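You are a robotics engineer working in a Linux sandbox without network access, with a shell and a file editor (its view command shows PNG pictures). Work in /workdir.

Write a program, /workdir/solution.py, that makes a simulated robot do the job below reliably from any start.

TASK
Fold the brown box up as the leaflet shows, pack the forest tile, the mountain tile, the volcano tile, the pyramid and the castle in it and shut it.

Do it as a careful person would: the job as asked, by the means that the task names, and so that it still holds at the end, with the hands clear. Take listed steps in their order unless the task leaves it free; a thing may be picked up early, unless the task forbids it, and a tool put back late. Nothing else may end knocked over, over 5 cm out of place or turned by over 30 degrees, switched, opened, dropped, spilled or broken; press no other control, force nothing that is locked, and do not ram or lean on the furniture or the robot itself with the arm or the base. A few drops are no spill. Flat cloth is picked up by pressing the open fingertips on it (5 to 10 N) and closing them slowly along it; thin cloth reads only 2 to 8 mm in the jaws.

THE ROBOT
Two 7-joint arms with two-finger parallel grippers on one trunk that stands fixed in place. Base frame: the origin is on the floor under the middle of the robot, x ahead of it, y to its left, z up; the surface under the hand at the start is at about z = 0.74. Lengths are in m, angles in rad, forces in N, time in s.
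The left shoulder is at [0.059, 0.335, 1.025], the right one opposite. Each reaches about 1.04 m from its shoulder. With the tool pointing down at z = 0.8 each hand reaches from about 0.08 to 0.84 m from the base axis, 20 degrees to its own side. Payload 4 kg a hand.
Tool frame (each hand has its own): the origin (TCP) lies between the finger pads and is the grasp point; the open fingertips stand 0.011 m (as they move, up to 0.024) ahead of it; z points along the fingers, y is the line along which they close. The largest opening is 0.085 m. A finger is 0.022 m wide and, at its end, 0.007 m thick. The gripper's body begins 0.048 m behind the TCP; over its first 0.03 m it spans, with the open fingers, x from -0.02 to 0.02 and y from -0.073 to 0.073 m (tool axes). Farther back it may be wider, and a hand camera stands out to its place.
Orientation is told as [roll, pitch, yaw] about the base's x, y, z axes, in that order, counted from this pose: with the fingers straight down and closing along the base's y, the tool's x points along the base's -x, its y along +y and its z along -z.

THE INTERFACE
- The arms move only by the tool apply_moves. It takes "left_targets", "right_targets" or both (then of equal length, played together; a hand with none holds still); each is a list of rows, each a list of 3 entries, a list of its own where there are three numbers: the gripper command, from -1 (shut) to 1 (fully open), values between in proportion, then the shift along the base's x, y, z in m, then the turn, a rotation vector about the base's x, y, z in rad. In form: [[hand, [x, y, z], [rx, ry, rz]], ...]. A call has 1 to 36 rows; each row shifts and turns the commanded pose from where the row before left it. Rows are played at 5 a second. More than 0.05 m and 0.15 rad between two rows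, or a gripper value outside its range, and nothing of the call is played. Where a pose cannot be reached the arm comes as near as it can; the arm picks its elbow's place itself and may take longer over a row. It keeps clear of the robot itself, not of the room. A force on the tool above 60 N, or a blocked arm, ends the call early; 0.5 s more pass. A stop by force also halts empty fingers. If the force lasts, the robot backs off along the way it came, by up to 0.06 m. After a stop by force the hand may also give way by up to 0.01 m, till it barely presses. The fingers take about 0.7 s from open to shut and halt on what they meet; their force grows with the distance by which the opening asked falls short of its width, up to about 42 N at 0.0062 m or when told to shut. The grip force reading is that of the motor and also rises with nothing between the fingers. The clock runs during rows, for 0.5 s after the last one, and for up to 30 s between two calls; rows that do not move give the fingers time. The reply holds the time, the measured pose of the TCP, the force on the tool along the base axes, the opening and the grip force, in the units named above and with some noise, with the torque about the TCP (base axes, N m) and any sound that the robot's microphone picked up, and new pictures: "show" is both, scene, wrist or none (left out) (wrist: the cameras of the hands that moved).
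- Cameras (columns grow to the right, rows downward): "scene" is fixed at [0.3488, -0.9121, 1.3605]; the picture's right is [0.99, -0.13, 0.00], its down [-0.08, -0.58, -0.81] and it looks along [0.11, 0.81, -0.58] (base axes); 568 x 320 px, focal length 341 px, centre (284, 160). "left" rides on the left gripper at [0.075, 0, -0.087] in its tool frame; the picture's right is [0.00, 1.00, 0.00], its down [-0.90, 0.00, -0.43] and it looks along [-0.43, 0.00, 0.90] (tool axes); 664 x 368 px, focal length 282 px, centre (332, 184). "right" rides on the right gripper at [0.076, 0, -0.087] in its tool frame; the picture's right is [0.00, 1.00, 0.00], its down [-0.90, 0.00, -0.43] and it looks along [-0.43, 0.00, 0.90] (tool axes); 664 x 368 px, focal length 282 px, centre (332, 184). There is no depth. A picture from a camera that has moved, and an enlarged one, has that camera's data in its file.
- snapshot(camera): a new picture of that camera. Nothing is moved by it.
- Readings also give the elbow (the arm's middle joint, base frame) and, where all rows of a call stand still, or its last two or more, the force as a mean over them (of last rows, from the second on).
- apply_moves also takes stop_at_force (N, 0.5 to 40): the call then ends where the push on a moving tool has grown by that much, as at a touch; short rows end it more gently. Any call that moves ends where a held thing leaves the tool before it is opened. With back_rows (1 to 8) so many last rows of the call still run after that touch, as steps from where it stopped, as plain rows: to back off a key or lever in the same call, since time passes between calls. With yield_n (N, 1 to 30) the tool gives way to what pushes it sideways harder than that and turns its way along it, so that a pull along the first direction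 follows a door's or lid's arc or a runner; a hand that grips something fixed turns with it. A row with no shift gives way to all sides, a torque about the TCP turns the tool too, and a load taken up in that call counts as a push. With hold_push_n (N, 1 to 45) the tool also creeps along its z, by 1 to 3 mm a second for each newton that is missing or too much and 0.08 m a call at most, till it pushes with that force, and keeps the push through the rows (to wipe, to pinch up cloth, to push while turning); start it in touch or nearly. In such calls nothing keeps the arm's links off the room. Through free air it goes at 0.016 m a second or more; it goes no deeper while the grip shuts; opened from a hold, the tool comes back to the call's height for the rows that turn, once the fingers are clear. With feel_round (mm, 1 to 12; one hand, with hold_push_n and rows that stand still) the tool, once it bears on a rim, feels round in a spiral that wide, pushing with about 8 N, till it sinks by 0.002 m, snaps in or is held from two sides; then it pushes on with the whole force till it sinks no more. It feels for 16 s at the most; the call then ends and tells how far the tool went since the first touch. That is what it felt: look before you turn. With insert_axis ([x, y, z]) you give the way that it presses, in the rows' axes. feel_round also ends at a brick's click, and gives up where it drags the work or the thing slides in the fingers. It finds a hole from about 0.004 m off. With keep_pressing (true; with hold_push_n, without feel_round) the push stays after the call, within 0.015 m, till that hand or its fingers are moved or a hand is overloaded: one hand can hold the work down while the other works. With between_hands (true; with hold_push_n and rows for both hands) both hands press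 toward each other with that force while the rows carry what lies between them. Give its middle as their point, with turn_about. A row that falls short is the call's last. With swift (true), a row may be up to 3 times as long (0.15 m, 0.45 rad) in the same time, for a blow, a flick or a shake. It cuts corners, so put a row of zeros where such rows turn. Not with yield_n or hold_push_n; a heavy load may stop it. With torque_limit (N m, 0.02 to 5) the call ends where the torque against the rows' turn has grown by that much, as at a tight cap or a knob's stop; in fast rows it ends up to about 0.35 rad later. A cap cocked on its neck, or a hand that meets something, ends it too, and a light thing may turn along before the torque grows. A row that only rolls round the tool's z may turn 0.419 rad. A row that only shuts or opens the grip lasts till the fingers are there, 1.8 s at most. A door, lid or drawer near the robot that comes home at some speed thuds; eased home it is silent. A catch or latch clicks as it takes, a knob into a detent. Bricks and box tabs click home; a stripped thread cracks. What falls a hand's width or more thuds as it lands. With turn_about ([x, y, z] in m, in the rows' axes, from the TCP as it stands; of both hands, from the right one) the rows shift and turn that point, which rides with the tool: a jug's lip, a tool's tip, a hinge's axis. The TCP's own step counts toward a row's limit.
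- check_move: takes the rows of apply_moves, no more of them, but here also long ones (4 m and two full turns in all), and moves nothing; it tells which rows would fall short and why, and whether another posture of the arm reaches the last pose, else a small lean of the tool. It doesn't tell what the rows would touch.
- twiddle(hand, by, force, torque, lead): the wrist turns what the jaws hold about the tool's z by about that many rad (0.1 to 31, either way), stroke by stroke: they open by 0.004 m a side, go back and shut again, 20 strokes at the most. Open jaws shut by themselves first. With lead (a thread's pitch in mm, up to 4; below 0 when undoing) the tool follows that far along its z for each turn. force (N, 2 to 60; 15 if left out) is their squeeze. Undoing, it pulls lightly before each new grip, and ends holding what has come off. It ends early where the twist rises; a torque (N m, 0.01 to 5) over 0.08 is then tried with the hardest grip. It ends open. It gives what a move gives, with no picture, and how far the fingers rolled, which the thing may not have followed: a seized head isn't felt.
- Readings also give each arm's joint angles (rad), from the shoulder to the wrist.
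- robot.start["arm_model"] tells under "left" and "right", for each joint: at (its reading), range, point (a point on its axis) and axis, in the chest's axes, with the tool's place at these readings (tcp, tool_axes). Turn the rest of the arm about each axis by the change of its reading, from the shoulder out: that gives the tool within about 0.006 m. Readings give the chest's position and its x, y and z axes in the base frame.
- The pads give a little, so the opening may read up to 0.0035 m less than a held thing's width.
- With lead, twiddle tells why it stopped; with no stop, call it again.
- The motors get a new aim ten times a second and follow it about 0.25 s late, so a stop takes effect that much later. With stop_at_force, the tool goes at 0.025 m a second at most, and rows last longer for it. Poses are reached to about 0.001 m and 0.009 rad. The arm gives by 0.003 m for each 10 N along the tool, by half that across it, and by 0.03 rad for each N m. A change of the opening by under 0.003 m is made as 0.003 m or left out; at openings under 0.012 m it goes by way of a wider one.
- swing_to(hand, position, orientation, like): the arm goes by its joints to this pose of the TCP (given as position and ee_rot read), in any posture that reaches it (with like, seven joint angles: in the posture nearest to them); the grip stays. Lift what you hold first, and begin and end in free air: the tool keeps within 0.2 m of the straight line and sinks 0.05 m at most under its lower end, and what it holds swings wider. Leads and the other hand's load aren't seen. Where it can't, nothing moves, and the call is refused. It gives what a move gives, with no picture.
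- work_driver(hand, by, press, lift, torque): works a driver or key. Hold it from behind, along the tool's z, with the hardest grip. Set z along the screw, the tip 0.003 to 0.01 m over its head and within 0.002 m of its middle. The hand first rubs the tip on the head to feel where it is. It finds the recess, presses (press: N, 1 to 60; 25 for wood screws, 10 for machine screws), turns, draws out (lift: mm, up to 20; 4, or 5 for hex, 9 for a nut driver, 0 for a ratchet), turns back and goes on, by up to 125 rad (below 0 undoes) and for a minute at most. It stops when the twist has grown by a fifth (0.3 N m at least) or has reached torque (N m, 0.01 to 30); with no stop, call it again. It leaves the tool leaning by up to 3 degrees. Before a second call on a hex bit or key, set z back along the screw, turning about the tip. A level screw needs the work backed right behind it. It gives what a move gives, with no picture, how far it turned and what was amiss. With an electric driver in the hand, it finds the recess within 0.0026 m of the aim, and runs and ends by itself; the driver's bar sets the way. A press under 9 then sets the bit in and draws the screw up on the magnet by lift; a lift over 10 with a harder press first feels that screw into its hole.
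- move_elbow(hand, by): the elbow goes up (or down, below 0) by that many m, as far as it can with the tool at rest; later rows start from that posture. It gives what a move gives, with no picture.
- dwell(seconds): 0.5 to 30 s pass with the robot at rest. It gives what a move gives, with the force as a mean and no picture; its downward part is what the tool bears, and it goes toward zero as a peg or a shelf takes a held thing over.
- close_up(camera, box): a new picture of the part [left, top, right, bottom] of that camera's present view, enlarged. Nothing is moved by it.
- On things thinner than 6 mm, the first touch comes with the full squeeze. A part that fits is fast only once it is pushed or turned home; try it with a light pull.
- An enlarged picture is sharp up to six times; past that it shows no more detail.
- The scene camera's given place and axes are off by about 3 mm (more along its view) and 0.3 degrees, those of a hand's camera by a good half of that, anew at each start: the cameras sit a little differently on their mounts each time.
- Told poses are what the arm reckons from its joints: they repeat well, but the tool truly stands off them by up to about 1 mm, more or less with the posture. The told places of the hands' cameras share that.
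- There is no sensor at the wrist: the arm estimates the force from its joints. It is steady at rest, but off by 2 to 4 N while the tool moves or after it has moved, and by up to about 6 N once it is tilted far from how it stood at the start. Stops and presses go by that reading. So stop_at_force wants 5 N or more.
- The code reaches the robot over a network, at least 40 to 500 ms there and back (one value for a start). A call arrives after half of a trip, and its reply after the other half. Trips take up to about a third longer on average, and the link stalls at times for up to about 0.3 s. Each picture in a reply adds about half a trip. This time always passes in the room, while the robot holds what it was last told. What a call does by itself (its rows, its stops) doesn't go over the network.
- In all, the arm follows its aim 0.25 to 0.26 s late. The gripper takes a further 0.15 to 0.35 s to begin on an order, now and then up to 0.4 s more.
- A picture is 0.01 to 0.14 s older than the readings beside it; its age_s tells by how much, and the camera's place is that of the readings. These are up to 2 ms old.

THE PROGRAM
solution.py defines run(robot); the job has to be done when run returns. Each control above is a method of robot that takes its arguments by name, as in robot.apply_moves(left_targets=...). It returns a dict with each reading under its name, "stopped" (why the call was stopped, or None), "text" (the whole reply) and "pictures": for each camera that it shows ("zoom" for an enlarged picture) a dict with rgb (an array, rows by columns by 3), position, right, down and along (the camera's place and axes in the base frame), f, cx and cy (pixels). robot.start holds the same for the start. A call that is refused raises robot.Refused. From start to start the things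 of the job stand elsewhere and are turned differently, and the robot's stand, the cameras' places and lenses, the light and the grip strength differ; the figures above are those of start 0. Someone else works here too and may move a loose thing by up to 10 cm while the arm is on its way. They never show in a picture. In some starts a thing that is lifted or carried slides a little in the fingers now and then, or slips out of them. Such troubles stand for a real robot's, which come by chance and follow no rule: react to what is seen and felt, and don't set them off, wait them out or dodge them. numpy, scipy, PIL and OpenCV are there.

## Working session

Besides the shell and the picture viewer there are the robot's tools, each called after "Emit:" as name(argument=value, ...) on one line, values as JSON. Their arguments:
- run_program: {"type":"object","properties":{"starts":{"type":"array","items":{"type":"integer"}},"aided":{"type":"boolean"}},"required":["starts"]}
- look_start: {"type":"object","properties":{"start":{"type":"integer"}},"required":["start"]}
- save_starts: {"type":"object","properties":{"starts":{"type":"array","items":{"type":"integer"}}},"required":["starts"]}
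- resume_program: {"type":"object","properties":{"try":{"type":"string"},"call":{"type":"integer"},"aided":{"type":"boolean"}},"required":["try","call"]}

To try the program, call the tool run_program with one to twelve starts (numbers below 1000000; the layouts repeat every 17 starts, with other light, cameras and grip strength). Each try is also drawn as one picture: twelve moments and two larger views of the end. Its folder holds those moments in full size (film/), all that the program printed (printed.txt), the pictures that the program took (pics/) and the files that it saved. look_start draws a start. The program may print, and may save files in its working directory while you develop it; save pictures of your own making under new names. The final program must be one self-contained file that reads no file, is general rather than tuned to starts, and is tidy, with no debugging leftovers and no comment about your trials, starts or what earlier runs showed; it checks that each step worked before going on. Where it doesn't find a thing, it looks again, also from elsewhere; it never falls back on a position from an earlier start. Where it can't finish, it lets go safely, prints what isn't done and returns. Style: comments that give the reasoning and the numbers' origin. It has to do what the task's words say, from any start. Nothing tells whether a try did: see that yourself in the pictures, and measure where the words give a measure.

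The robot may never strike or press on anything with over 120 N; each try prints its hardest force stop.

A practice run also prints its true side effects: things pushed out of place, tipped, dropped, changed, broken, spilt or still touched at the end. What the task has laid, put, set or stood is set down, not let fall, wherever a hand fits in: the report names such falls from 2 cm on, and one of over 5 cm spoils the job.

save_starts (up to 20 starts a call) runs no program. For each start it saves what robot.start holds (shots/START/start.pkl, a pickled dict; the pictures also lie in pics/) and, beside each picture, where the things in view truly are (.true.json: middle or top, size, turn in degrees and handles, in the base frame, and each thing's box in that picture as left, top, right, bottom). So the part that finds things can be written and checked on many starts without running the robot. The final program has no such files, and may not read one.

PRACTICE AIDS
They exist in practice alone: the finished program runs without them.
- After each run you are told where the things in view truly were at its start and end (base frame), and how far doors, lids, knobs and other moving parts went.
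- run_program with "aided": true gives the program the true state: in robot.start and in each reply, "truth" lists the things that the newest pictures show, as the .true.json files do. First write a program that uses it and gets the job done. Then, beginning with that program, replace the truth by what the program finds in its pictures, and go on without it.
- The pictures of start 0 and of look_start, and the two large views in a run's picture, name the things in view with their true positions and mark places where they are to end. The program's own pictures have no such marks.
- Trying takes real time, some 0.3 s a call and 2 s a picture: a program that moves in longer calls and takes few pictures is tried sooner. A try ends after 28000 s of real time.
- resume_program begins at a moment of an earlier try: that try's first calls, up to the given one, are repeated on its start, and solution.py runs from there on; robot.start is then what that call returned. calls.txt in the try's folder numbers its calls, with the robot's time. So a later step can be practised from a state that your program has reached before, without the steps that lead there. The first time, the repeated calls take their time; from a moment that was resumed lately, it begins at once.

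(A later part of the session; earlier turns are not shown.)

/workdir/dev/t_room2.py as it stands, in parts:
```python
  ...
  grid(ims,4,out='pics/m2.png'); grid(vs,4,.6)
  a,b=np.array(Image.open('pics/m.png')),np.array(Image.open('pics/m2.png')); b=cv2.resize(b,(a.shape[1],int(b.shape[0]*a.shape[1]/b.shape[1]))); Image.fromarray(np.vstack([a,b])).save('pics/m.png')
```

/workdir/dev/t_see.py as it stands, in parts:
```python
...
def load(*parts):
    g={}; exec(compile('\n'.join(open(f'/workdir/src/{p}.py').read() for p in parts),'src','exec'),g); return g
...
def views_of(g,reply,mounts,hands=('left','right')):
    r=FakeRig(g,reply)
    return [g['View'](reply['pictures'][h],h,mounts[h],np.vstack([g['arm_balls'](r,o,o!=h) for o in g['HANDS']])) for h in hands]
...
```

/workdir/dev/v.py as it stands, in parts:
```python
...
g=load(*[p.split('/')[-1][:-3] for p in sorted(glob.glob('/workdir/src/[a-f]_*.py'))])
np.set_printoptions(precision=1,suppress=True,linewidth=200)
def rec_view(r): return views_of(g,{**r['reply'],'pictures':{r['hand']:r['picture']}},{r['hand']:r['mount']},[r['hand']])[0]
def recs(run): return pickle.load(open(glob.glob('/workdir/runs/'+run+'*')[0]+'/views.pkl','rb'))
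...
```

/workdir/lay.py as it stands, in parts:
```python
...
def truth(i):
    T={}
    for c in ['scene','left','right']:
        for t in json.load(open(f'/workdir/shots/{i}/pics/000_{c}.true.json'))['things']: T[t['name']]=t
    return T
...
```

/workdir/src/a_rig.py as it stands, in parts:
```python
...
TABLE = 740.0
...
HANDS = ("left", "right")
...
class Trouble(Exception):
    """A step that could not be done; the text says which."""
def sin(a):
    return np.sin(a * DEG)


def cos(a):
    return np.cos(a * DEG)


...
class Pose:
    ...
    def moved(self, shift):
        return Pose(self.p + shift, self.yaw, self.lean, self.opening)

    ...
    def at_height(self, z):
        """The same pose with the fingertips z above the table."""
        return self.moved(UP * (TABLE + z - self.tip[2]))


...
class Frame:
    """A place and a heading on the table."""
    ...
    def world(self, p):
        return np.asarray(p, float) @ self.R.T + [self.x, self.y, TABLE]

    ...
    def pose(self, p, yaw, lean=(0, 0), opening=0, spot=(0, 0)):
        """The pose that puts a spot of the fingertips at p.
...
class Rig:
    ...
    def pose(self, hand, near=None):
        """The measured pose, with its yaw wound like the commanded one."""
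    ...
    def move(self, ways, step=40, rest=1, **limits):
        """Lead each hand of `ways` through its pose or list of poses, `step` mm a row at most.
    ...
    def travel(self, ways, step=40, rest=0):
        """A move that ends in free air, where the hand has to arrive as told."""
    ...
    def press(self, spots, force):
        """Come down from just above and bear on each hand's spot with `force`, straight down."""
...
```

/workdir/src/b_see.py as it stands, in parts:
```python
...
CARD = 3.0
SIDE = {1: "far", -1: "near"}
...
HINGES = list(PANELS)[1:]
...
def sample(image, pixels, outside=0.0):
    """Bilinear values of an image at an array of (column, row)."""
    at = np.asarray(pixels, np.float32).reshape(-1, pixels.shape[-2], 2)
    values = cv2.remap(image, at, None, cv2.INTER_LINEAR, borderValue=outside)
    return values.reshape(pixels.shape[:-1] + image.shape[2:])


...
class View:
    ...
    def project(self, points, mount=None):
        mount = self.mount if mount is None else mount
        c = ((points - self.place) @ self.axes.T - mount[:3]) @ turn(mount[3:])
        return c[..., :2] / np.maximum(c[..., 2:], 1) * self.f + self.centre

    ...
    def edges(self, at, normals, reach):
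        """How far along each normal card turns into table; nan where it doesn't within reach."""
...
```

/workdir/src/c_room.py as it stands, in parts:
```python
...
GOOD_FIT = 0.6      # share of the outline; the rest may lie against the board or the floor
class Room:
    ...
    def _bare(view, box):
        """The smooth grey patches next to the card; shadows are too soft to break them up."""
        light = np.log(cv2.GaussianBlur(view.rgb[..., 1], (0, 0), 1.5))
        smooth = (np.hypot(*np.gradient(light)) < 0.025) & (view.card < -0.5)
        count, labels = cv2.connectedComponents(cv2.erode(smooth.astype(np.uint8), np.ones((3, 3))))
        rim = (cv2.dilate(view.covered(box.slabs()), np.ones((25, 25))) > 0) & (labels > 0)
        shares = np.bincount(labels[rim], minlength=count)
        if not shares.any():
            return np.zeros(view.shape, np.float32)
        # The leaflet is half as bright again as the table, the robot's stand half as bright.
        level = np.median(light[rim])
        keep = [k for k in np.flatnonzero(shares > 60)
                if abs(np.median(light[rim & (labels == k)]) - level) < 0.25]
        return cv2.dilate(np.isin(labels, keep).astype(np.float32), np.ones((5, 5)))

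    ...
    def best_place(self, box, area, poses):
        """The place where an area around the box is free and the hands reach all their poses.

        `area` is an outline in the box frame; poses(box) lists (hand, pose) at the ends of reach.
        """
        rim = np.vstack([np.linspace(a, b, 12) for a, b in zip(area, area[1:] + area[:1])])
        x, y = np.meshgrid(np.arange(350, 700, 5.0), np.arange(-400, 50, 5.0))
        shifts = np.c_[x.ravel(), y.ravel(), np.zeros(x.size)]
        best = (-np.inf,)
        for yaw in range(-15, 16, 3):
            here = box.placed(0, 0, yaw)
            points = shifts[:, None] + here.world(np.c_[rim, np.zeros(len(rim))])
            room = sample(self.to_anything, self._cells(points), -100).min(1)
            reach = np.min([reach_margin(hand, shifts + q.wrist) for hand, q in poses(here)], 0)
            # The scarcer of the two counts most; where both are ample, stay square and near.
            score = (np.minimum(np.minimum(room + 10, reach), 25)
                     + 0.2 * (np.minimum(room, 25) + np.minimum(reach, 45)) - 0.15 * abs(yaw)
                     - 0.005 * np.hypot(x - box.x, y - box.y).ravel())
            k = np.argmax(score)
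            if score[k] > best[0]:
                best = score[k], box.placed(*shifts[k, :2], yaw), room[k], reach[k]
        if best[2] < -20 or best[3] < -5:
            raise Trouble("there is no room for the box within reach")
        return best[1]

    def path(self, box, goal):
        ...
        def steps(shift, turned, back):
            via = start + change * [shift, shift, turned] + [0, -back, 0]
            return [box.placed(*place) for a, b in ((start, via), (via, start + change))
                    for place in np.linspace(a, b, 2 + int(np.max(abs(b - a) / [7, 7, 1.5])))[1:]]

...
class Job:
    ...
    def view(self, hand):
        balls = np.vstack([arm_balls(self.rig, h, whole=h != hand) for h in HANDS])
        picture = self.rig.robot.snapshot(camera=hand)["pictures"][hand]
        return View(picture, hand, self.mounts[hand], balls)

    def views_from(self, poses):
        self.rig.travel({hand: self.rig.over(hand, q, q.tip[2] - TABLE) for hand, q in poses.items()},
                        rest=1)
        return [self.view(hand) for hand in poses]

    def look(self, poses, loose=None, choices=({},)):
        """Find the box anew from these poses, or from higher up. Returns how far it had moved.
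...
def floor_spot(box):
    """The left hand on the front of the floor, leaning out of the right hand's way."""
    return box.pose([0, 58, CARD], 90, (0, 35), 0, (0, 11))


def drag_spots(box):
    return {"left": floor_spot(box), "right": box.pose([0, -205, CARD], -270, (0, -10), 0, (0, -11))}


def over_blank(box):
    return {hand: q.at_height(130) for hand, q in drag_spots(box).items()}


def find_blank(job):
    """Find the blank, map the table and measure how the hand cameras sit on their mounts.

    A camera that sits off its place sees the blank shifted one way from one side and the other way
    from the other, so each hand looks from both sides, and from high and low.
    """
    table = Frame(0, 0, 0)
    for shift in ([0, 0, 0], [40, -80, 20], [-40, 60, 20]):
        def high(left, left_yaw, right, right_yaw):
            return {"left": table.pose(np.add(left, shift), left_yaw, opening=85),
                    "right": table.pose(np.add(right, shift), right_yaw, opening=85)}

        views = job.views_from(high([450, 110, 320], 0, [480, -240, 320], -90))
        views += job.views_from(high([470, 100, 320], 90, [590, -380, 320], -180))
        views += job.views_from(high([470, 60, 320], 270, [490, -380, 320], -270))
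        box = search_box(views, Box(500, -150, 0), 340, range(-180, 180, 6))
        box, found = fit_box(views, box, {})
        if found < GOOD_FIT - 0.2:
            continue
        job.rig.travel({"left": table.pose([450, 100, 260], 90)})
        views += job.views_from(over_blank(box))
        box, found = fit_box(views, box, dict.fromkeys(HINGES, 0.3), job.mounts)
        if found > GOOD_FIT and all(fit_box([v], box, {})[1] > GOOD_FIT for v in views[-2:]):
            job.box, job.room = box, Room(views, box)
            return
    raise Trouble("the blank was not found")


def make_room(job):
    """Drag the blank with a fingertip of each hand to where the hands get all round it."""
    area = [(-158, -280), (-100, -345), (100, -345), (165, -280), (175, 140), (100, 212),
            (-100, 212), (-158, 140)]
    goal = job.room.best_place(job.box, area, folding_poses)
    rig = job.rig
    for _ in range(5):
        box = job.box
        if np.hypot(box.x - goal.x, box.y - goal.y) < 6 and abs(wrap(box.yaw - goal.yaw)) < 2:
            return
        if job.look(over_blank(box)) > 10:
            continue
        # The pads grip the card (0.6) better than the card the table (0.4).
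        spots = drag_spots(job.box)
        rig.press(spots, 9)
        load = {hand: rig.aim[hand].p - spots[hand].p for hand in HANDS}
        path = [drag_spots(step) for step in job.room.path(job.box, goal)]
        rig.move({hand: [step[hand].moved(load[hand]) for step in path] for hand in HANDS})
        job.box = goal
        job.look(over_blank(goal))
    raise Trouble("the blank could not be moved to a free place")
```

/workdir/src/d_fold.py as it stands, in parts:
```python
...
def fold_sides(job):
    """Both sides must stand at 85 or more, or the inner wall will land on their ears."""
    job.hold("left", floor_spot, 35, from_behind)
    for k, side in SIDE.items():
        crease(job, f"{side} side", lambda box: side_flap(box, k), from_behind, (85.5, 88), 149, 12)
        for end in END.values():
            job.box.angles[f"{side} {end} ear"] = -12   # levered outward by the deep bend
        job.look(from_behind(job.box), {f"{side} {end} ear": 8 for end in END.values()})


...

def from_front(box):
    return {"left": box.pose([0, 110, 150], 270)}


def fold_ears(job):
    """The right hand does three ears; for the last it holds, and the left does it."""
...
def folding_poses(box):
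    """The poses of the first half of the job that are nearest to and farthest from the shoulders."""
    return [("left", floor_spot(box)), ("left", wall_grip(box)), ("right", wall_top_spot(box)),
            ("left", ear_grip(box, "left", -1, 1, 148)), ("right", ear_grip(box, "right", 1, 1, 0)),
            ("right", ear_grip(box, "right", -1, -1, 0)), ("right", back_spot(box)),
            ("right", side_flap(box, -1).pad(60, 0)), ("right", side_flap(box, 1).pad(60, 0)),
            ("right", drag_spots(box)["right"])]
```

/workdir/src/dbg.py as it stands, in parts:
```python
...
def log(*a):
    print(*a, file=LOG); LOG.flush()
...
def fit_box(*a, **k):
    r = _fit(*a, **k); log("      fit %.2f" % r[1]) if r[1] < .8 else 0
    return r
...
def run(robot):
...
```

```bash
cd /workdir && python3 - <<'E'
s=open('src/c_room.py').read()
s=s.replace('''        # The leaflet is half as bright again as the table, the robot's stand half as bright.
        level = np.median(light[rim])
        keep = [k for k in np.flatnonzero(shares > 60)
                if abs(np.median(light[rim & (labels == k)]) - level) < 0.25]
''','''        # The leaflet is brighter and warmer than the table, the robot's stand darker.
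        table = labels == np.argmax(np.bincount(labels.ravel()) * (shares > 0))
        keep = [k for k in np.flatnonzero(shares > 60)
                if abs(np.median(light[rim & (labels == k)]) - np.median(light[rim & table])) < 0.25
                and abs(view.brown[labels == k].mean() - view.brown[table].mean()) < 0.04]
''')
s=s.replace('''        rim = np.vstack([np.linspace(a, b, 12) for a, b in zip(area, area[1:] + area[:1])])
''','''        rim = np.vstack([np.linspace(a, b, 12) for a, b in zip(area, area[1:] + area[:1])])
        rim = np.vstack([rim, rim[::3] * 0.7, rim[::3] * 0.35])
''')
s=s.replace('''def drag_spots(box):
    return {"left": floor_spot(box), "right": box.pose([0, -205, CARD], -270, (0, -10), 0, (0, -11))}


def over_blank(box):
    return {hand: q.at_height(130) for hand, q in drag_spots(box).items()}
''','''def over_blank(box):
    return {"left": floor_spot(box).at_height(130), "right": box.pose([0, -205, 130], -270, (0, -10))}


def from_front(box):
    return {"left": box.pose([0, 110, 150], 270)}
''')
s=s.replace('''        job.rig.travel({"left": table.pose([450, 100, 260], 90)})
        views += job.views_from(over_blank(box))
        box, found = fit_box(views, box, dict.fromkeys(HINGES, 0.3), job.mounts)
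        if found > GOOD_FIT and all(fit_box([v], box, {})[1] > GOOD_FIT for v in views[-2:]):
''','''        views += job.views_from(from_front(box))
        views += job.views_from(over_blank(box))
        # Each arm stands a millimetre or so off its reckoning, so each is fitted by itself.
        fits = [fit_box([v for v in views if v.hand == hand], box, dict.fromkeys(HINGES, 0.3), job.mounts)
                for hand in HANDS]
        if min(found for _, found in fits) > GOOD_FIT:
            box = fits[1][0]
''')
a=s.index('def make_room')
s=s[:a]+'''def drag_spots(box, lean):
    """A fingertip on each end of the blank: nearer its middle, they slip when they turn it."""
    return {"left": box.pose([0, 160, CARD], 90, (0, 12), 0, (0, 11)),
            "right": box.pose([0, -305, CARD], -270, (lean, 0), 0, (7 * np.sign(lean), 0))}


def make_room(job):
    """Drag the blank to where the hands get all round it."""
    area = [(-158, -280), (-100, -345), (100, -345), (165, -280), (175, 140), (100, 212),
            (-100, 212), (-158, 140)]
    goal = job.room.best_place(job.box, area, folding_poses)
    rig = job.rig

    def off(box):
        return max(np.linalg.norm(box.world(p) - goal.world(p)) for p in ([0, 180, 0], [0, -300, 0]))

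    for _ in range(6):
        if off(job.box) < 10:
            return
        if job.look(over_blank(job.box)) > 10:
            continue
        # Near its shoulder the right hand has to lean away from it.
        lean = np.interp(job.box.world([0, -305, 0])[0], [300, 420], [15, 0])
        spots = drag_spots(job.box, lean)
        rig.travel({hand: q.at_height(70) for hand, q in spots.items()})
        rig.press(spots, 9)
        # The pads grip the card (0.6) better than the card the table (0.4), but bend the arms
        # back by 4 mm in doing so.
        path = [drag_spots(step, lean) for step in job.room.path(job.box, goal)]
        ways = {}
        for hand in HANDS:
            way = [step[hand].moved(rig.aim[hand].p - spots[hand].p) for step in path]
            ahead = way[-1].p - rig.aim[hand].p
            ways[hand] = way + [way[-1].moved(4 * ahead / max(np.linalg.norm(ahead), 4))]
        rig.move(ways)
        job.box = goal
        job.look(over_blank(goal))
    if off(job.box) > 25:
        raise Trouble("the blank could not be moved to a free place")
'''
s=s.replace("abs(b - a) / [7, 7, 1.5]","abs(b - a) / [10, 10, 2]")
open('src/c_room.py','w').write(s)
s=open('src/d_fold.py').read()
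s=s.replace('''def from_front(box):
    return {"left": box.pose([0, 110, 150], 270)}


''','')
s=s.replace('''("right", drag_spots(box)["right"])]''','''("right", drag_spots(box, 0)["right"])]''')
s=s.replace("(85.5, 88), 149, 12)","(85.5, 88), 151, 20)").replace('''= -12   # levered''','''= -9   # levered''')
open('src/d_fold.py','w').write(s)
E
python3 - <<'E'
import sys; sys.path.insert(0,'/workdir/dev')
from v import *
R=recs('054_start34'); S=pickle.load(open('/workdir/runs/054_start34/states.pkl','rb'))['make_room']
V=[rec_view(r) for r in R[:8]]; B=g['Box'](*S['box']); room=g['Room'](V,B)
area = [(-158, -280), (-100, -345), (100, -345), (165, -280), (175, 140), (100, 212),(-100, 212), (-158, 140)]
G=room.best_place(B,area,g['folding_poses']); print(G.x,G.y,G.yaw,[int(g['reach_margin'](h,q.wrist)) for h,q in g['folding_poses'](G)])
v=V[4]; print(v.brown[180:200,430:450].mean(), v.brown[200:230,200:230].mean(), room._bare(v,B)[180:200,430:450].mean())
E
```

```text
450.0 -155.0 9 [179, 156, 24, 162, 152, 71, 166, 35, 154, 203]
0.15395874 0.067982286 0.0075
```

```bash
cd /workdir && ls runs/048_start0/pics | grep png | tr '\n' ' '; python3 - <<'E'
import pickle,numpy as np,cv2,glob
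from PIL import Image
b,o=pickle.load(open('runs/053_start20/survey.pkl','rb'))
a=o[2]['pictures']['left']['rgb'][170:368,400:664]
b,o=pickle.load(open('runs/053_start22/survey.pkl','rb'))
c=o[2]['pictures']['left']['rgb'][240:368,80:400]; d=o[0]['pictures']['left']['rgb'][120:275,280:410]
f=sorted(glob.glob('runs/048_start0/pics/*left.png')); e=np.array(Image.open(f[-1]).convert('RGB'))
m=np.zeros((770,1400,3),'u1')
def put(im,x,y,s): im=cv2.resize(im,None,fx=s,fy=s,interpolation=cv2.INTER_CUBIC); m[y:y+im.shape[0],x:x+im.shape[1]]=im
put(a,0,0,2); put(c,0,400,2.2); put(d,540,0,2.5); put(e,720,400,1); put(np.array(Image.open(f[1]).convert('RGB')),880,0,.78)
Image.fromarray((255*(m/255)**.8).astype('u1')).save('pics/m.png')
E
```

```text
193_left.png 193_scene.png 194_scene.png 199_scene.png 201_scene.png 204_scene.png 207_left.png 210_left.png 215_left.png 218_left.png 223_left.png 225_left.png 231_left.png 233_left.png 238_left.png 241_left.png 244_left.png 244_scene.png 
```

View /workdir/pics/m.png

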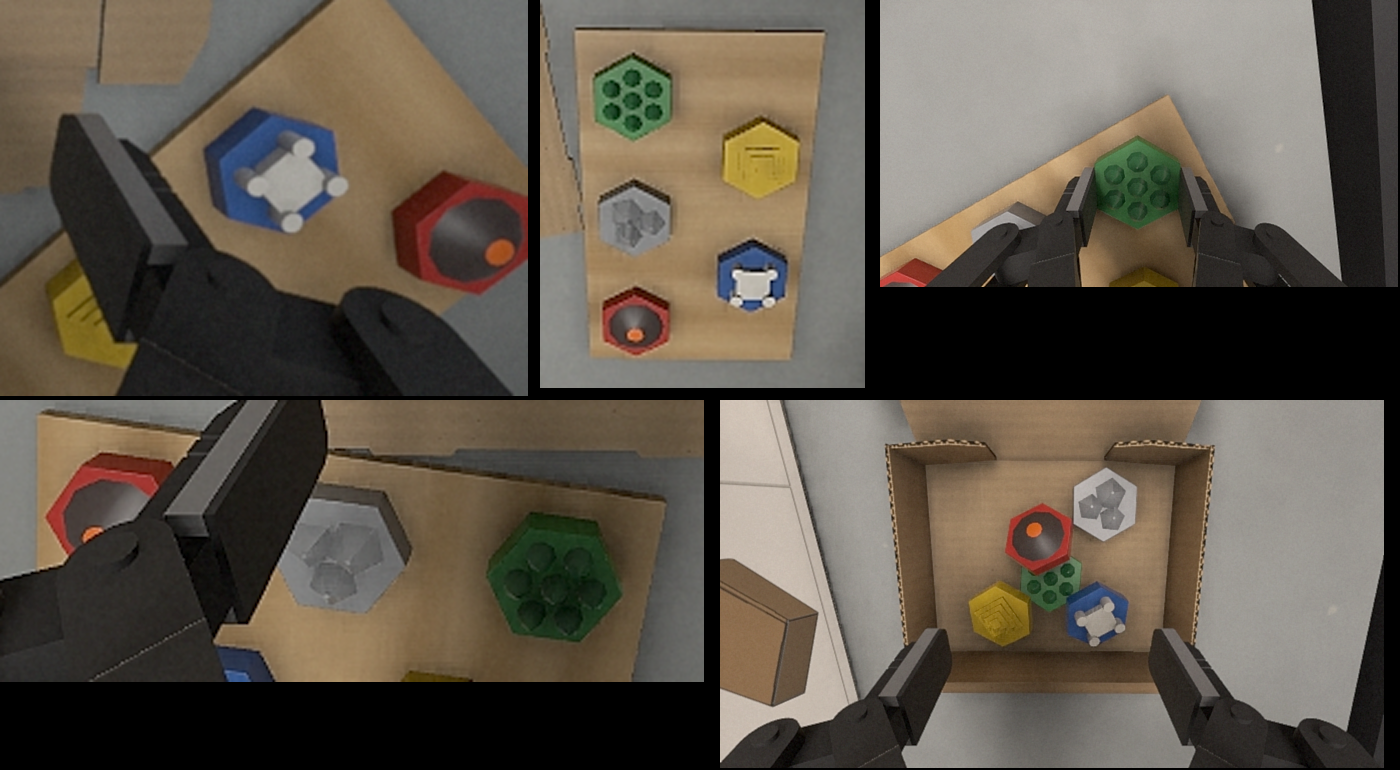

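```bash
cd /workdir && cat > src/e_tiles.py <<'E'
# ---------------------------------------------------------------------------------------------
# The tiles: hexagons, 47 mm across the flats, on a base 11 mm thick

# log(red / green) and log(blue / green) of each tile's rim
TILES = {"forest tile": (-0.55, -0.5), "mountain tile": (0, 0), "volcano tile": (0.95, -0.05),
         "pyramid": (0.15, -1.0), "castle": (-0.4, 0.45)}
WOOD_AND_CARD = (0.22, -0.33)
FLATS = 47


def hexagons(view, middle, span, height):
    """{name: (strength, Frame)} of the best hexagon of each tile's colour around a point.

    The picture is laid out on the plane of the tiles' tops, `height` above the table. A Frame's
    yaw is the normal of two flats.
    """
    cell = 1.5
    steps = np.arange(-span, span, cell)
    x, y = np.meshgrid(middle[0] + steps, middle[1] + steps)
    pixels = view.project(np.dstack([x, y, np.full(x.shape, TABLE + height)]))
    colour = cv2.GaussianBlur(np.log(sample(view.rgb, pixels) + 1), (0, 0), 0.8)
    clear = cv2.erode(sample(view.clear, pixels), np.ones((5, 5)))
    down, right = np.gradient(colour, axis=(0, 1))

    def shifted(image, offset):
        move = np.float32([[1, 0, -offset[0] / cell], [0, 1, -offset[1] / cell]])
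        return cv2.warpAffine(image, move, image.shape[::-1])

    # A hexagon is as strong as its weaker sides, which rules out corners and straight edges.
    sides = {}
    for a in range(0, 180, 5):
        normal, along = np.array([cos(a), sin(a)]), np.array([-sin(a), cos(a)])
        across, lengthwise = (np.linalg.norm(right * d[0] + down * d[1], axis=-1) for d in (normal, along))
        edge = (np.clip(across - lengthwise, 0, 0.2) * clear).astype(np.float32)
        edge = np.mean([shifted(edge, along * s) for s in range(-10, 11, 4)], 0)
        sides[a] = [np.log(shifted(edge, normal * k * FLATS / 2) + 0.003) for k in SIDE]
    strength = np.exp([np.mean(sides[a] + sides[a + 60] + sides[a + 120], 0) for a in range(0, 60, 5)])

    tint = colour[..., [0, 2]] - colour[..., 1:2]
    nearest = np.argmin([np.sum((tint - t) ** 2, -1) for t in (*TILES.values(), WOOD_AND_CARD)], 0)
    radius = np.hypot(*np.mgrid[-16:17, -16:17]) * cell
    ring = ((radius > 19) & (radius < 23)).astype(np.float32)
    shares = [cv2.filter2D((nearest == k) * clear, -1, ring / ring.sum()) for k in range(len(TILES))]
    found = {}
    for k, name in enumerate(TILES):
        # The volcano's cone and the castle's walls are grey too, so colour outvotes grey.
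        others = np.max(shares[:k] + shares[k + 1:], 0)
        own = (shares[k] > 0.7) & (others < 0.15) if name == "mountain tile" else shares[k] > 0.3
        yaw, row, column = np.unravel_index(np.argmax(strength * own), strength.shape)
        found[name] = (strength * own)[yaw, row, column], Frame(x[row, column], y[row, column], 5 * yaw)
    return found
E
cat > dev/t_tile.py <<'E'
from v import *
from lay import truth
def test(v,T,tag,mid=(520,170),span=300):
    t=time.time(); F=g['hexagons'](v,mid,span,17); o=tag+' '
    for n,(s,f) in F.items():
        if n not in T: o+='| %.3f  --  '%s; continue
        c=np.array(T[n]['centre'])*1000; p=v.project(c); vis=g['sample'](v.clear,p[None,None]+np.array([[[a,b] for a in(-22,22) for b in (-22,22)]])).min()>.9
        d=np.hypot(f.x-c[0],f.y-c[1])
        o+='| %.3f %s%3.0f %3.0f '%(s,' ' if vis else 'h',d,g['wrap'](f.yaw-T[n]['yaw']-30,60))
    print(o,'%.1fs'%(time.time()-t))
if __name__=='__main__':
  for i in range(17):
    st=pickle.load(open(f'shots/{i}/start.pkl','rb')); v=views_of(g,st,{'left':np.zeros(6)},['left'])[0]
    test(v,truth(i),'%2d'%i)
  for run in('054_start34','054_start37','054_start47'):
    for r in recs(run)[:5:2]: test(rec_view(r),r['T'],run[-2:])
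E
python3 dev/t_tile.py
```

```text
 0 | 0.000 h234  17 | 0.152   89   2 | 0.168    3   2 | 0.058 h236 -18 | 0.000  378  17  0.4s
 1 | 0.145    5   1 | 0.130    5   1 | 0.089 h  8   6 | 0.148    3   1 | 0.168    4   1  0.3s
 2 | 0.187    4   2 | 0.118    2   2 | 0.137    4   2 | 0.155    4   2 | 0.174    3   2  0.3s
 3 | 0.187    4   0 | 0.134    5   0 | 0.017 h  5   5 | 0.175    5   0 | 0.172    6   0  0.3s
 4 | 0.159    5  -2 | 0.131    5  -2 | 0.033 h  5 -27 | 0.144    3  -2 | 0.170    4  -2  0.3s
 5 | 0.185    1   1 | 0.024 h216   1 | 0.000 h541 -29 | 0.149    0   1 | 0.150    0   1  0.3s
 6 | 0.188    3   1 | 0.120 h  3   1 | 0.000 h486 -24 | 0.153    1   1 | 0.140 h  8  16  0.3s
 7 | 0.176    4   0 | 0.115    3   0 | 0.165    5  -5 | 0.135    5   0 | 0.155    5   0  0.3s
 8 | 0.175    2   2 | 0.107    1  -3 | 0.107    3  -3 | 0.137    1   2 | 0.168    0   2  0.3s
 9 | 0.158    3   1 | 0.111    3   1 | 0.179    4   1 | 0.067  336  16 | 0.160    3   1  0.3s
10 | 0.137    0   2 | 0.142    0  -3 | 0.063 h  9  -8 | 0.140    1   2 | 0.161    1  -3  0.3s
11 | 0.176    4   1 | 0.120    4   1 | 0.000 h475  21 | 0.148    4   1 | 0.166    3   1  0.3s
12 | 0.000 h259 -21 | 0.069 h 93 -11 | 0.158    1  -1 | 0.059 h296  29 | 0.169    6  -1  0.3s
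13 | 0.163    2   2 | 0.140    5   2 | 0.000 h475 -13 | 0.154    2   2 | 0.124 h  5 -28  0.3s
14 | 0.182    0  -3 | 0.124    2   2 | 0.157    4   7 | 0.110 h  4   2 | 0.178    1   2  0.3s
15 | 0.192    4   2 | 0.124    4   2 | 0.144    5  -3 | 0.151    4   2 | 0.106 h  5  -3  0.3s
16 | 0.123    7   2 | 0.031 h469 -23 | 0.000 h341  17 | 0.119    2   2 | 0.164    3   2  0.3s
34 | 0.000 h234  17 | 0.108    1   2 | 0.162    1   2 | 0.044 h301  -8 | 0.185    2   2  0.3s
34 | 0.183    3   2 | 0.119    4   2 | 0.174    3   2 | 0.157    4   2 | 0.170    4   2  0.3s
34 | 0.167    2   2 | 0.111    4   2 | 0.103    4   2 | 0.065 h  4  -3 | 0.000 h379  17  0.3s
37 | 0.187    5   0 | 0.123    3   0 | 0.168    3   0 | 0.142    3   0 | 0.176    2   0  0.3s
37 | 0.182    5   0 | 0.118    2   0 | 0.186    4   0 | 0.157    1   0 | 0.188    3   0  0.3s
37 | 0.000 h479  20 | 0.026 h282 -10 | 0.022 h  3   0 | 0.152    1   0 | 0.174    2   0  0.3s
47 | 0.156    5   2 | 0.115    5   2 | 0.185    6   2 | 0.142    6   2 | 0.161    6   2  0.3s
47 | 0.135    2   2 | 0.126    2   2 | 0.187    2   2 | 0.157    2   2 | 0.182    2  -3  0.3s
47 | 0.122    6   2 | 0.125    7   2 | 0.183    7  -3 | 0.147    6   2 | 0.175    8   2  0.3s
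```

```bash
cd /workdir && ls -la . src dev | head -120 && wc -l src/*.py && cat src/a_rig.py
```

```text
.:
total 128
drwxr-xr-x  9 agent agent  4096 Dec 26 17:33 .
drwxr-xr-x 22 root  root   4096 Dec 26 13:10 ..
drwxr-xr-x  2 agent agent  4096 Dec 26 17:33 __pycache__
-rwxr-xr-x  1 agent agent    94 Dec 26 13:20 b.sh
drwxr-xr-x  2 agent agent  4096 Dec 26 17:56 dev
-rw-r--r--  1 agent agent  1219 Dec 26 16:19 fitc.py
-rw-r--r--  1 agent agent  1806 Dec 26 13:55 lay.py
-rwxr-xr-x  1 agent agent   236 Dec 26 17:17 m.sh
-rwxr-xr-x  1 agent agent  1014 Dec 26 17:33 mk.py
-rw-r--r--  1 agent agent  1153 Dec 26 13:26 mont.py
-rw-r--r--  1 agent agent  1396 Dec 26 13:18 ortho.py
drwxr-xr-x  2 agent agent  4096 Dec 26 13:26 pics
drwxr-xr-x 60 agent agent  4096 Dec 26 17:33 runs
drwxr-xr-x 19 agent agent  4096 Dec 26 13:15 shots
-rw-r--r--  1 agent agent 52174 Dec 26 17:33 solution.py
drwxr-xr-x  2 agent agent  4096 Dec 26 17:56 src
drwxr-xr-x  3 agent agent  4096 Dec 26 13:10 start0

dev:
total 128
drwxr-xr-x 2 agent agent  4096 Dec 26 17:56 .
drwxr-xr-x 9 agent agent  4096 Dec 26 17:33 ..
-rw-r--r-- 1 agent agent  1264 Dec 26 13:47 e1.py
-rw-r--r-- 1 agent agent   693 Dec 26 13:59 e2.py
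-rw-r--r-- 1 agent agent   248 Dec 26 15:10 e3.py
-rw-r--r-- 1 agent agent   219 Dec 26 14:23 e4.py
-rw-r--r-- 1 agent agent   843 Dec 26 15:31 e5.py
-rw-r--r-- 1 agent agent   926 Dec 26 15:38 e6.py
-rw-r--r-- 1 agent agent  1445 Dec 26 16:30 e7.py
-rw-r--r-- 1 agent agent  1290 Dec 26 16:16 e8.py
-rw-r--r-- 1 agent agent   995 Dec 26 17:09 e9.py
-rw-r--r-- 1 agent agent   995 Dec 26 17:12 e_tuck.py
-rw-r--r-- 1 agent agent  9028 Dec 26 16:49 lib.py
-rw-r--r-- 1 agent agent  4540 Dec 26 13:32 lib0.py
-rw-r--r-- 1 agent agent 10539 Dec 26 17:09 ops.py
-rw-r--r-- 1 agent agent 20777 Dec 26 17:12 ref_close.py
-rw-r--r-- 1 agent agent   582 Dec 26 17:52 t_cal.py
-rw-r--r-- 1 agent agent  1286 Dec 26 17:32 t_room.py
-rw-r--r-- 1 agent agent  1159 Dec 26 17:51 t_room2.py
-rw-r--r-- 1 agent agent  2398 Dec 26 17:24 t_see.py
-rw-r--r-- 1 agent agent   856 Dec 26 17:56 t_tile.py
-rw-r--r-- 1 agent agent  1336 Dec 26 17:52 v.py

src:
total 76
drwxr-xr-x 2 agent agent  4096 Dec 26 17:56 .
drwxr-xr-x 9 agent agent  4096 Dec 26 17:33 ..
-rw-r--r-- 1 agent agent 11990 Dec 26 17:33 a_rig.py
-rw-r--r-- 1 agent agent 14077 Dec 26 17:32 b_see.py
-rw-r--r-- 1 agent agent 11850 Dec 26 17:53 c_room.py
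-rw-r--r-- 1 agent agent 10694 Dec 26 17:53 d_fold.py
-rw-r--r-- 1 agent agent  4448 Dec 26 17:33 dbg.py
-rw-r--r-- 1 agent agent  2830 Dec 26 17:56 e_tiles.py
-rw-r--r-- 1 agent agent   766 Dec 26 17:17 x_survey.py
  281 src/a_rig.py
  287 src/b_see.py
  237 src/c_room.py
  230 src/d_fold.py
   86 src/dbg.py
   51 src/e_tiles.py
   12 src/x_survey.py
 1184 total
"""Fold the tile box from its flat blank, pack the five tiles and shut the lid.

Lengths are in mm, angles in degrees and forces in N; only Rig and View deal in the robot's units.
The box frame has its origin on the table under the middle of the box's floor: u runs across the
box (+u is the side far from the robot), v toward the front wall, z up.

Creased card springs back to 0.5 to 0.6 of the angle it was bent to. So panels that have to stand
by themselves (sides, ears, flap) are bent far past square, while the lid's wings are bent only to
square: their spring against the side walls is all that keeps the lid shut.
"""
import itertools
import re

import cv2
import numpy as np
from scipy.spatial.transform import Rotation
from scipy.stats import siegelslopes

DEG = np.pi / 180
TABLE = 740.0
UP = np.array([0.0, 0.0, 1.0])
HANDS = ("left", "right")
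FINGERS_DOWN = np.diag([-1.0, 1.0, -1.0])
SHOULDER = {"left": np.array([59.0, 335, 1025]), "right": np.array([59.0, -335, 1025])}
WRIST = 310.0               # from the TCP back to the wrist's centre (arm_model)
WRIST_RANGE = (255, 720)    # from the shoulder, with the elbow folded and almost straight


class Trouble(Exception):
    """A step that could not be done; the text says which."""


def sin(a):
    return np.sin(a * DEG)


def cos(a):
    return np.cos(a * DEG)


def turn(vector):
    """Rotation matrix of a rotation vector in degrees."""
    return Rotation.from_rotvec(np.asarray(vector, float) * DEG).as_matrix()


def about_z(a):
    return np.array([[cos(a), -sin(a), 0], [sin(a), cos(a), 0], [0, 0, 1]])


def wrap(a, period=360):
    return (a + period / 2) % period - period / 2


def finger_length(opening):
    """How far the fingertips stand ahead of the TCP: 24 mm shut, 11 mm open, on an arc between."""
    return np.interp(opening, [0, 20, 40, 60, 85], [24, 23.7, 22, 18.7, 11])


class Pose:
    """A hand's TCP, its yaw, the way its wrist leans (x, y) and its opening.

    Yaw is kept wound rather than wrapped, so that the last joint never has to pass its stop: the
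    left hand works between 0 and 330, the right one between 0 and -330.
    """

    def __init__(self, p, yaw, lean=(0, 0), opening=0):
        self.p = np.array(p, float)
        self.yaw = yaw
        self.lean = np.array(lean, float)
        self.opening = opening
        self.R = turn([-self.lean[1], self.lean[0], 0]) @ about_z(yaw) @ FINGERS_DOWN

    @property
    def tip(self):
        return self.p + self.R[:, 2] * finger_length(self.opening)

    @property
    def wrist(self):
        return self.p - self.R[:, 2] * WRIST

    def toward(self, other, t):
        return Pose(self.p + (other.p - self.p) * t, self.yaw + (other.yaw - self.yaw) * t,
                    self.lean + (other.lean - self.lean) * t, other.opening)

    def moved(self, shift):
        return Pose(self.p + shift, self.yaw, self.lean, self.opening)

    def opened(self, opening):
        return Pose(self.p, self.yaw, self.lean, opening)

    def at_height(self, z):
        """The same pose with the fingertips z above the table."""
        return self.moved(UP * (TABLE + z - self.tip[2]))


def reach_margin(hand, wrist):
    """How far a wrist place (or an array of them) lies inside the arm's range."""
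    d = np.linalg.norm(wrist - SHOULDER[hand], axis=-1)
    return np.minimum(d - WRIST_RANGE[0], WRIST_RANGE[1] - d)


class Frame:
    """A place and a heading on the table."""

    def __init__(self, x, y, yaw):
        self.x, self.y, self.yaw = x, y, yaw

    @property
    def R(self):
        return about_z(self.yaw)

    def world(self, p):
        return np.asarray(p, float) @ self.R.T + [self.x, self.y, TABLE]

    def local(self, p):
        return (np.asarray(p, float) - [self.x, self.y, TABLE]) @ self.R

    def pose(self, p, yaw, lean=(0, 0), opening=0, spot=(0, 0)):
        """The pose that puts a spot of the fingertips at p.

        The spot is told from the middle between the tips, along u and v as they lie on the hand
        before it leans. A finger's end is 22 mm wide and 7 mm thick.
        """
        q = Pose([0, 0, 0], yaw + self.yaw, self.R[:2, :2] @ lean, opening)
        in_tool = (about_z(yaw) @ FINGERS_DOWN).T @ [*spot, 0] + UP * finger_length(opening)
        return q.moved(self.world(p) - q.R @ in_tool)


class Rig:
    """The two arms. Rows are relative, so the commanded pose of each hand is tracked in `aim`."""

    def __init__(self, robot):
        self.robot = robot
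        self.reply = robot.start
        self.model = robot.start["arm_model"]
        self.aim = {}
        for hand, sense in zip(HANDS, (1, -1)):
            q = self.pose(hand, sense * (180 - self.reply[hand + "_joint angles"][6] / DEG))
            self.aim[hand] = q.opened(min(q.opening, 85))

    def pose(self, hand, near=None):
        """The measured pose, with its yaw wound like the commanded one."""
        near = self.aim[hand].yaw if near is None else near
        R = Rotation.from_euler("xyz", self.reply[hand + "_ee_rot"]).as_matrix()
        flat = max(np.hypot(R[0, 2], R[1, 2]), 1e-9)
        lean = R[:2, 2] / flat * np.arctan2(flat, R[2, 2]) / DEG
        upright = turn([lean[1], -lean[0], 0]) @ R
        yaw = near + wrap(np.arctan2(upright[1, 0], upright[0, 0]) / DEG - near)
        return Pose(np.array(self.reply[hand + "_position"]) * 1000, yaw, lean, self.width(hand))

    def width(self, hand):
        return self.reply[hand + "_gripper_width"] * 1000

    def force(self, hand):
        return np.array(self.reply[hand + "_ft_force"])

    def adopt(self, hand):
        """Take the measured pose as the commanded one, as the robot does when it ends a call."""
        self.aim[hand] = self.pose(hand).opened(self.aim[hand].opening)

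    def dwell(self, seconds):
        self.reply = self.robot.dwell(seconds=seconds)

    def _rows(self, hand, way, step):
        poses, last = [], self.aim[hand]
        for q in [way] if isinstance(way, Pose) else way:
            angle = np.hypot(q.yaw - last.yaw, np.linalg.norm(q.lean - last.lean))
            # 7.5 degrees a row stays under the limit of 0.15 rad when turn and lean add up.
            n = max(1, int(np.ceil(max(np.linalg.norm(q.p - last.p) / step, angle / 7.5) - 1e-6)))
            poses += [last.toward(q, (k + 1) / n) for k in range(n)]
            last = q
        return poses

    def move(self, ways, step=40, rest=1, **limits):
        """Lead each hand of `ways` through its pose or list of poses, `step` mm a row at most.

        Returns why the robot ended the move early, or None.
        """
        plan = {hand: self._rows(hand, way, step) for hand, way in ways.items()}
        count = max(len(poses) for poses in plan.values()) + rest
        for poses in plan.values():
            poses += poses[-1:] * (count - len(poses))
        for first in range(0, count, 36):
            targets = {}
            for hand, poses in plan.items():
                chain = [self.aim[hand]] + poses[first:first + 36]
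                targets[hand + "_targets"] = [
                    [float(np.clip(b.opening / 42.5 - 1, -1, 1)), ((b.p - a.p) / 1000).tolist(),
                     Rotation.from_matrix(b.R @ a.R.T).as_rotvec().tolist()]
                    for a, b in zip(chain, chain[1:])]
                self.aim[hand] = chain[-1]
            self.reply = self.robot.apply_moves(**targets, **limits, show="none")
            stopped = self.reply["stopped"]
            if stopped or (limits and "out of reach" in self.reply["text"]):
                row = re.search(r"row (\d+)", stopped or "")
                for hand, poses in plan.items():
                    if row:
                        self.aim[hand] = poses[min(first + int(row.group(1)), count) - 1]
                    self.adopt(hand)
                return stopped or "out of reach"
        return None

    def travel(self, ways, step=40, rest=0):
        """A move that ends in free air, where the hand has to arrive as told."""
        ways = {hand: [way] if isinstance(way, Pose) else way for hand, way in ways.items()}
        for _ in range(3):
            starts = {hand: self.aim[hand] for hand in ways}
            stopped = self.move(ways, step, rest)
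            if stopped and "left the tool" not in stopped:
                raise Trouble("a hand ran into something: " + stopped)
            # Lifting off pressed card reads as a lost load and ends the call: go on from there.
            for hand, way in ways.items():
                ways[hand] = self._ahead(starts[hand], way, self.aim[hand]) if stopped else way[-1:]
            astray = [h for h in ways if np.linalg.norm(self.pose(h).p - self.aim[h].p) > 2.5]
            if not stopped and not astray:
                return
            for hand in astray:
                self.adopt(hand)
        if max(np.linalg.norm(self.pose(h).p - way[-1].p) for h, way in ways.items()) > 15:
            raise Trouble("a hand did not get where it was sent")

    @staticmethod
    def _ahead(start, way, now):
        """The poses of a way that still lie ahead of `now`."""
        def detour(a, b):
            return (np.linalg.norm(now.p - a.p) + np.linalg.norm(b.p - now.p)
                    - np.linalg.norm(b.p - a.p))
        return way[int(np.argmin([detour(a, b) for a, b in zip([start] + way, way)])):]

    def over(self, hand, goal, height):
        """The way to `goal` that crosses with the fingertips at least `height` above the table."""
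        def lifted(q):
            return q.at_height(max(height, q.tip[2] - TABLE))
        return [lifted(self.aim[hand]), lifted(goal), goal]

    def give(self, hand):
        """Compliance of the fingertips in mm per N.

        Measured by pressing on the table: 1200 N m/rad in the four big joints, 700 in the wrist,
        and the stated give of 0.15 mm/N across the tool and nearly twice that along it.
        """
        model, angles = self.model[hand], self.reply[hand + "_joint angles"]
        points = np.array(model["point"] + [model["tcp"]])
        axes = np.array(model["axis"])
        for i in range(7):
            R = turn(axes[i] * (angles[i] - model["at"][i]) / DEG)
            points[i + 1:] = (points[i + 1:] - points[i]) @ R.T + points[i]
            axes[i + 1:] = axes[i + 1:] @ R.T
        along = self.aim[hand].R[:, 2]
        J = np.cross(axes, points[7] + along * 0.02 - points[:7]).T
        joints = 1000 * (J / ([1200] * 4 + [700] * 3)) @ J.T
        return joints + 0.15 * np.eye(3) + 0.13 * np.outer(along, along)

    @staticmethod
    def loaded(q, force, give):
        """The aim that leaves the tool at q while `force` acts on it; 2 mm is the joints' slack."""
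        return q.moved(-give @ force - 2 * UP)

    def press(self, spots, force):
        """Come down from just above and bear on each hand's spot with `force`, straight down."""
        self.travel({hand: q.moved(10 * UP) for hand, q in spots.items()}, rest=1)
        free = {hand: self.force(hand) for hand in spots}
        give = {hand: self.give(hand) for hand in spots}
        ways = {hand: [q, self.loaded(q, UP * min(force, 30), give[hand])]
                for hand, q in spots.items()}
        for _ in range(4):
            self.move(ways, step=6)
            lack = {hand: force - (self.force(hand) - free[hand])[2] for hand in spots}
            if max(map(abs, lack.values())) < 3.5:
                return
            ways = {hand: self.aim[hand].moved(-give[hand] @ UP * lack[hand]) for hand in spots}
        if max(lack.values()) > force / 2:
            raise Trouble("the card could not be held down")

    def bend(self, hand, q, limit=24):
        """Make up for the arm's give until the tool really stands at q, or pushes with `limit`."""
        for _ in range(2):
            miss = q.p - self.pose(hand).p
            if np.linalg.norm(miss) < 0.8 or np.linalg.norm(self.force(hand)) > limit:
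                return
            self.move({hand: self.aim[hand].moved(miss)}, step=4)
```

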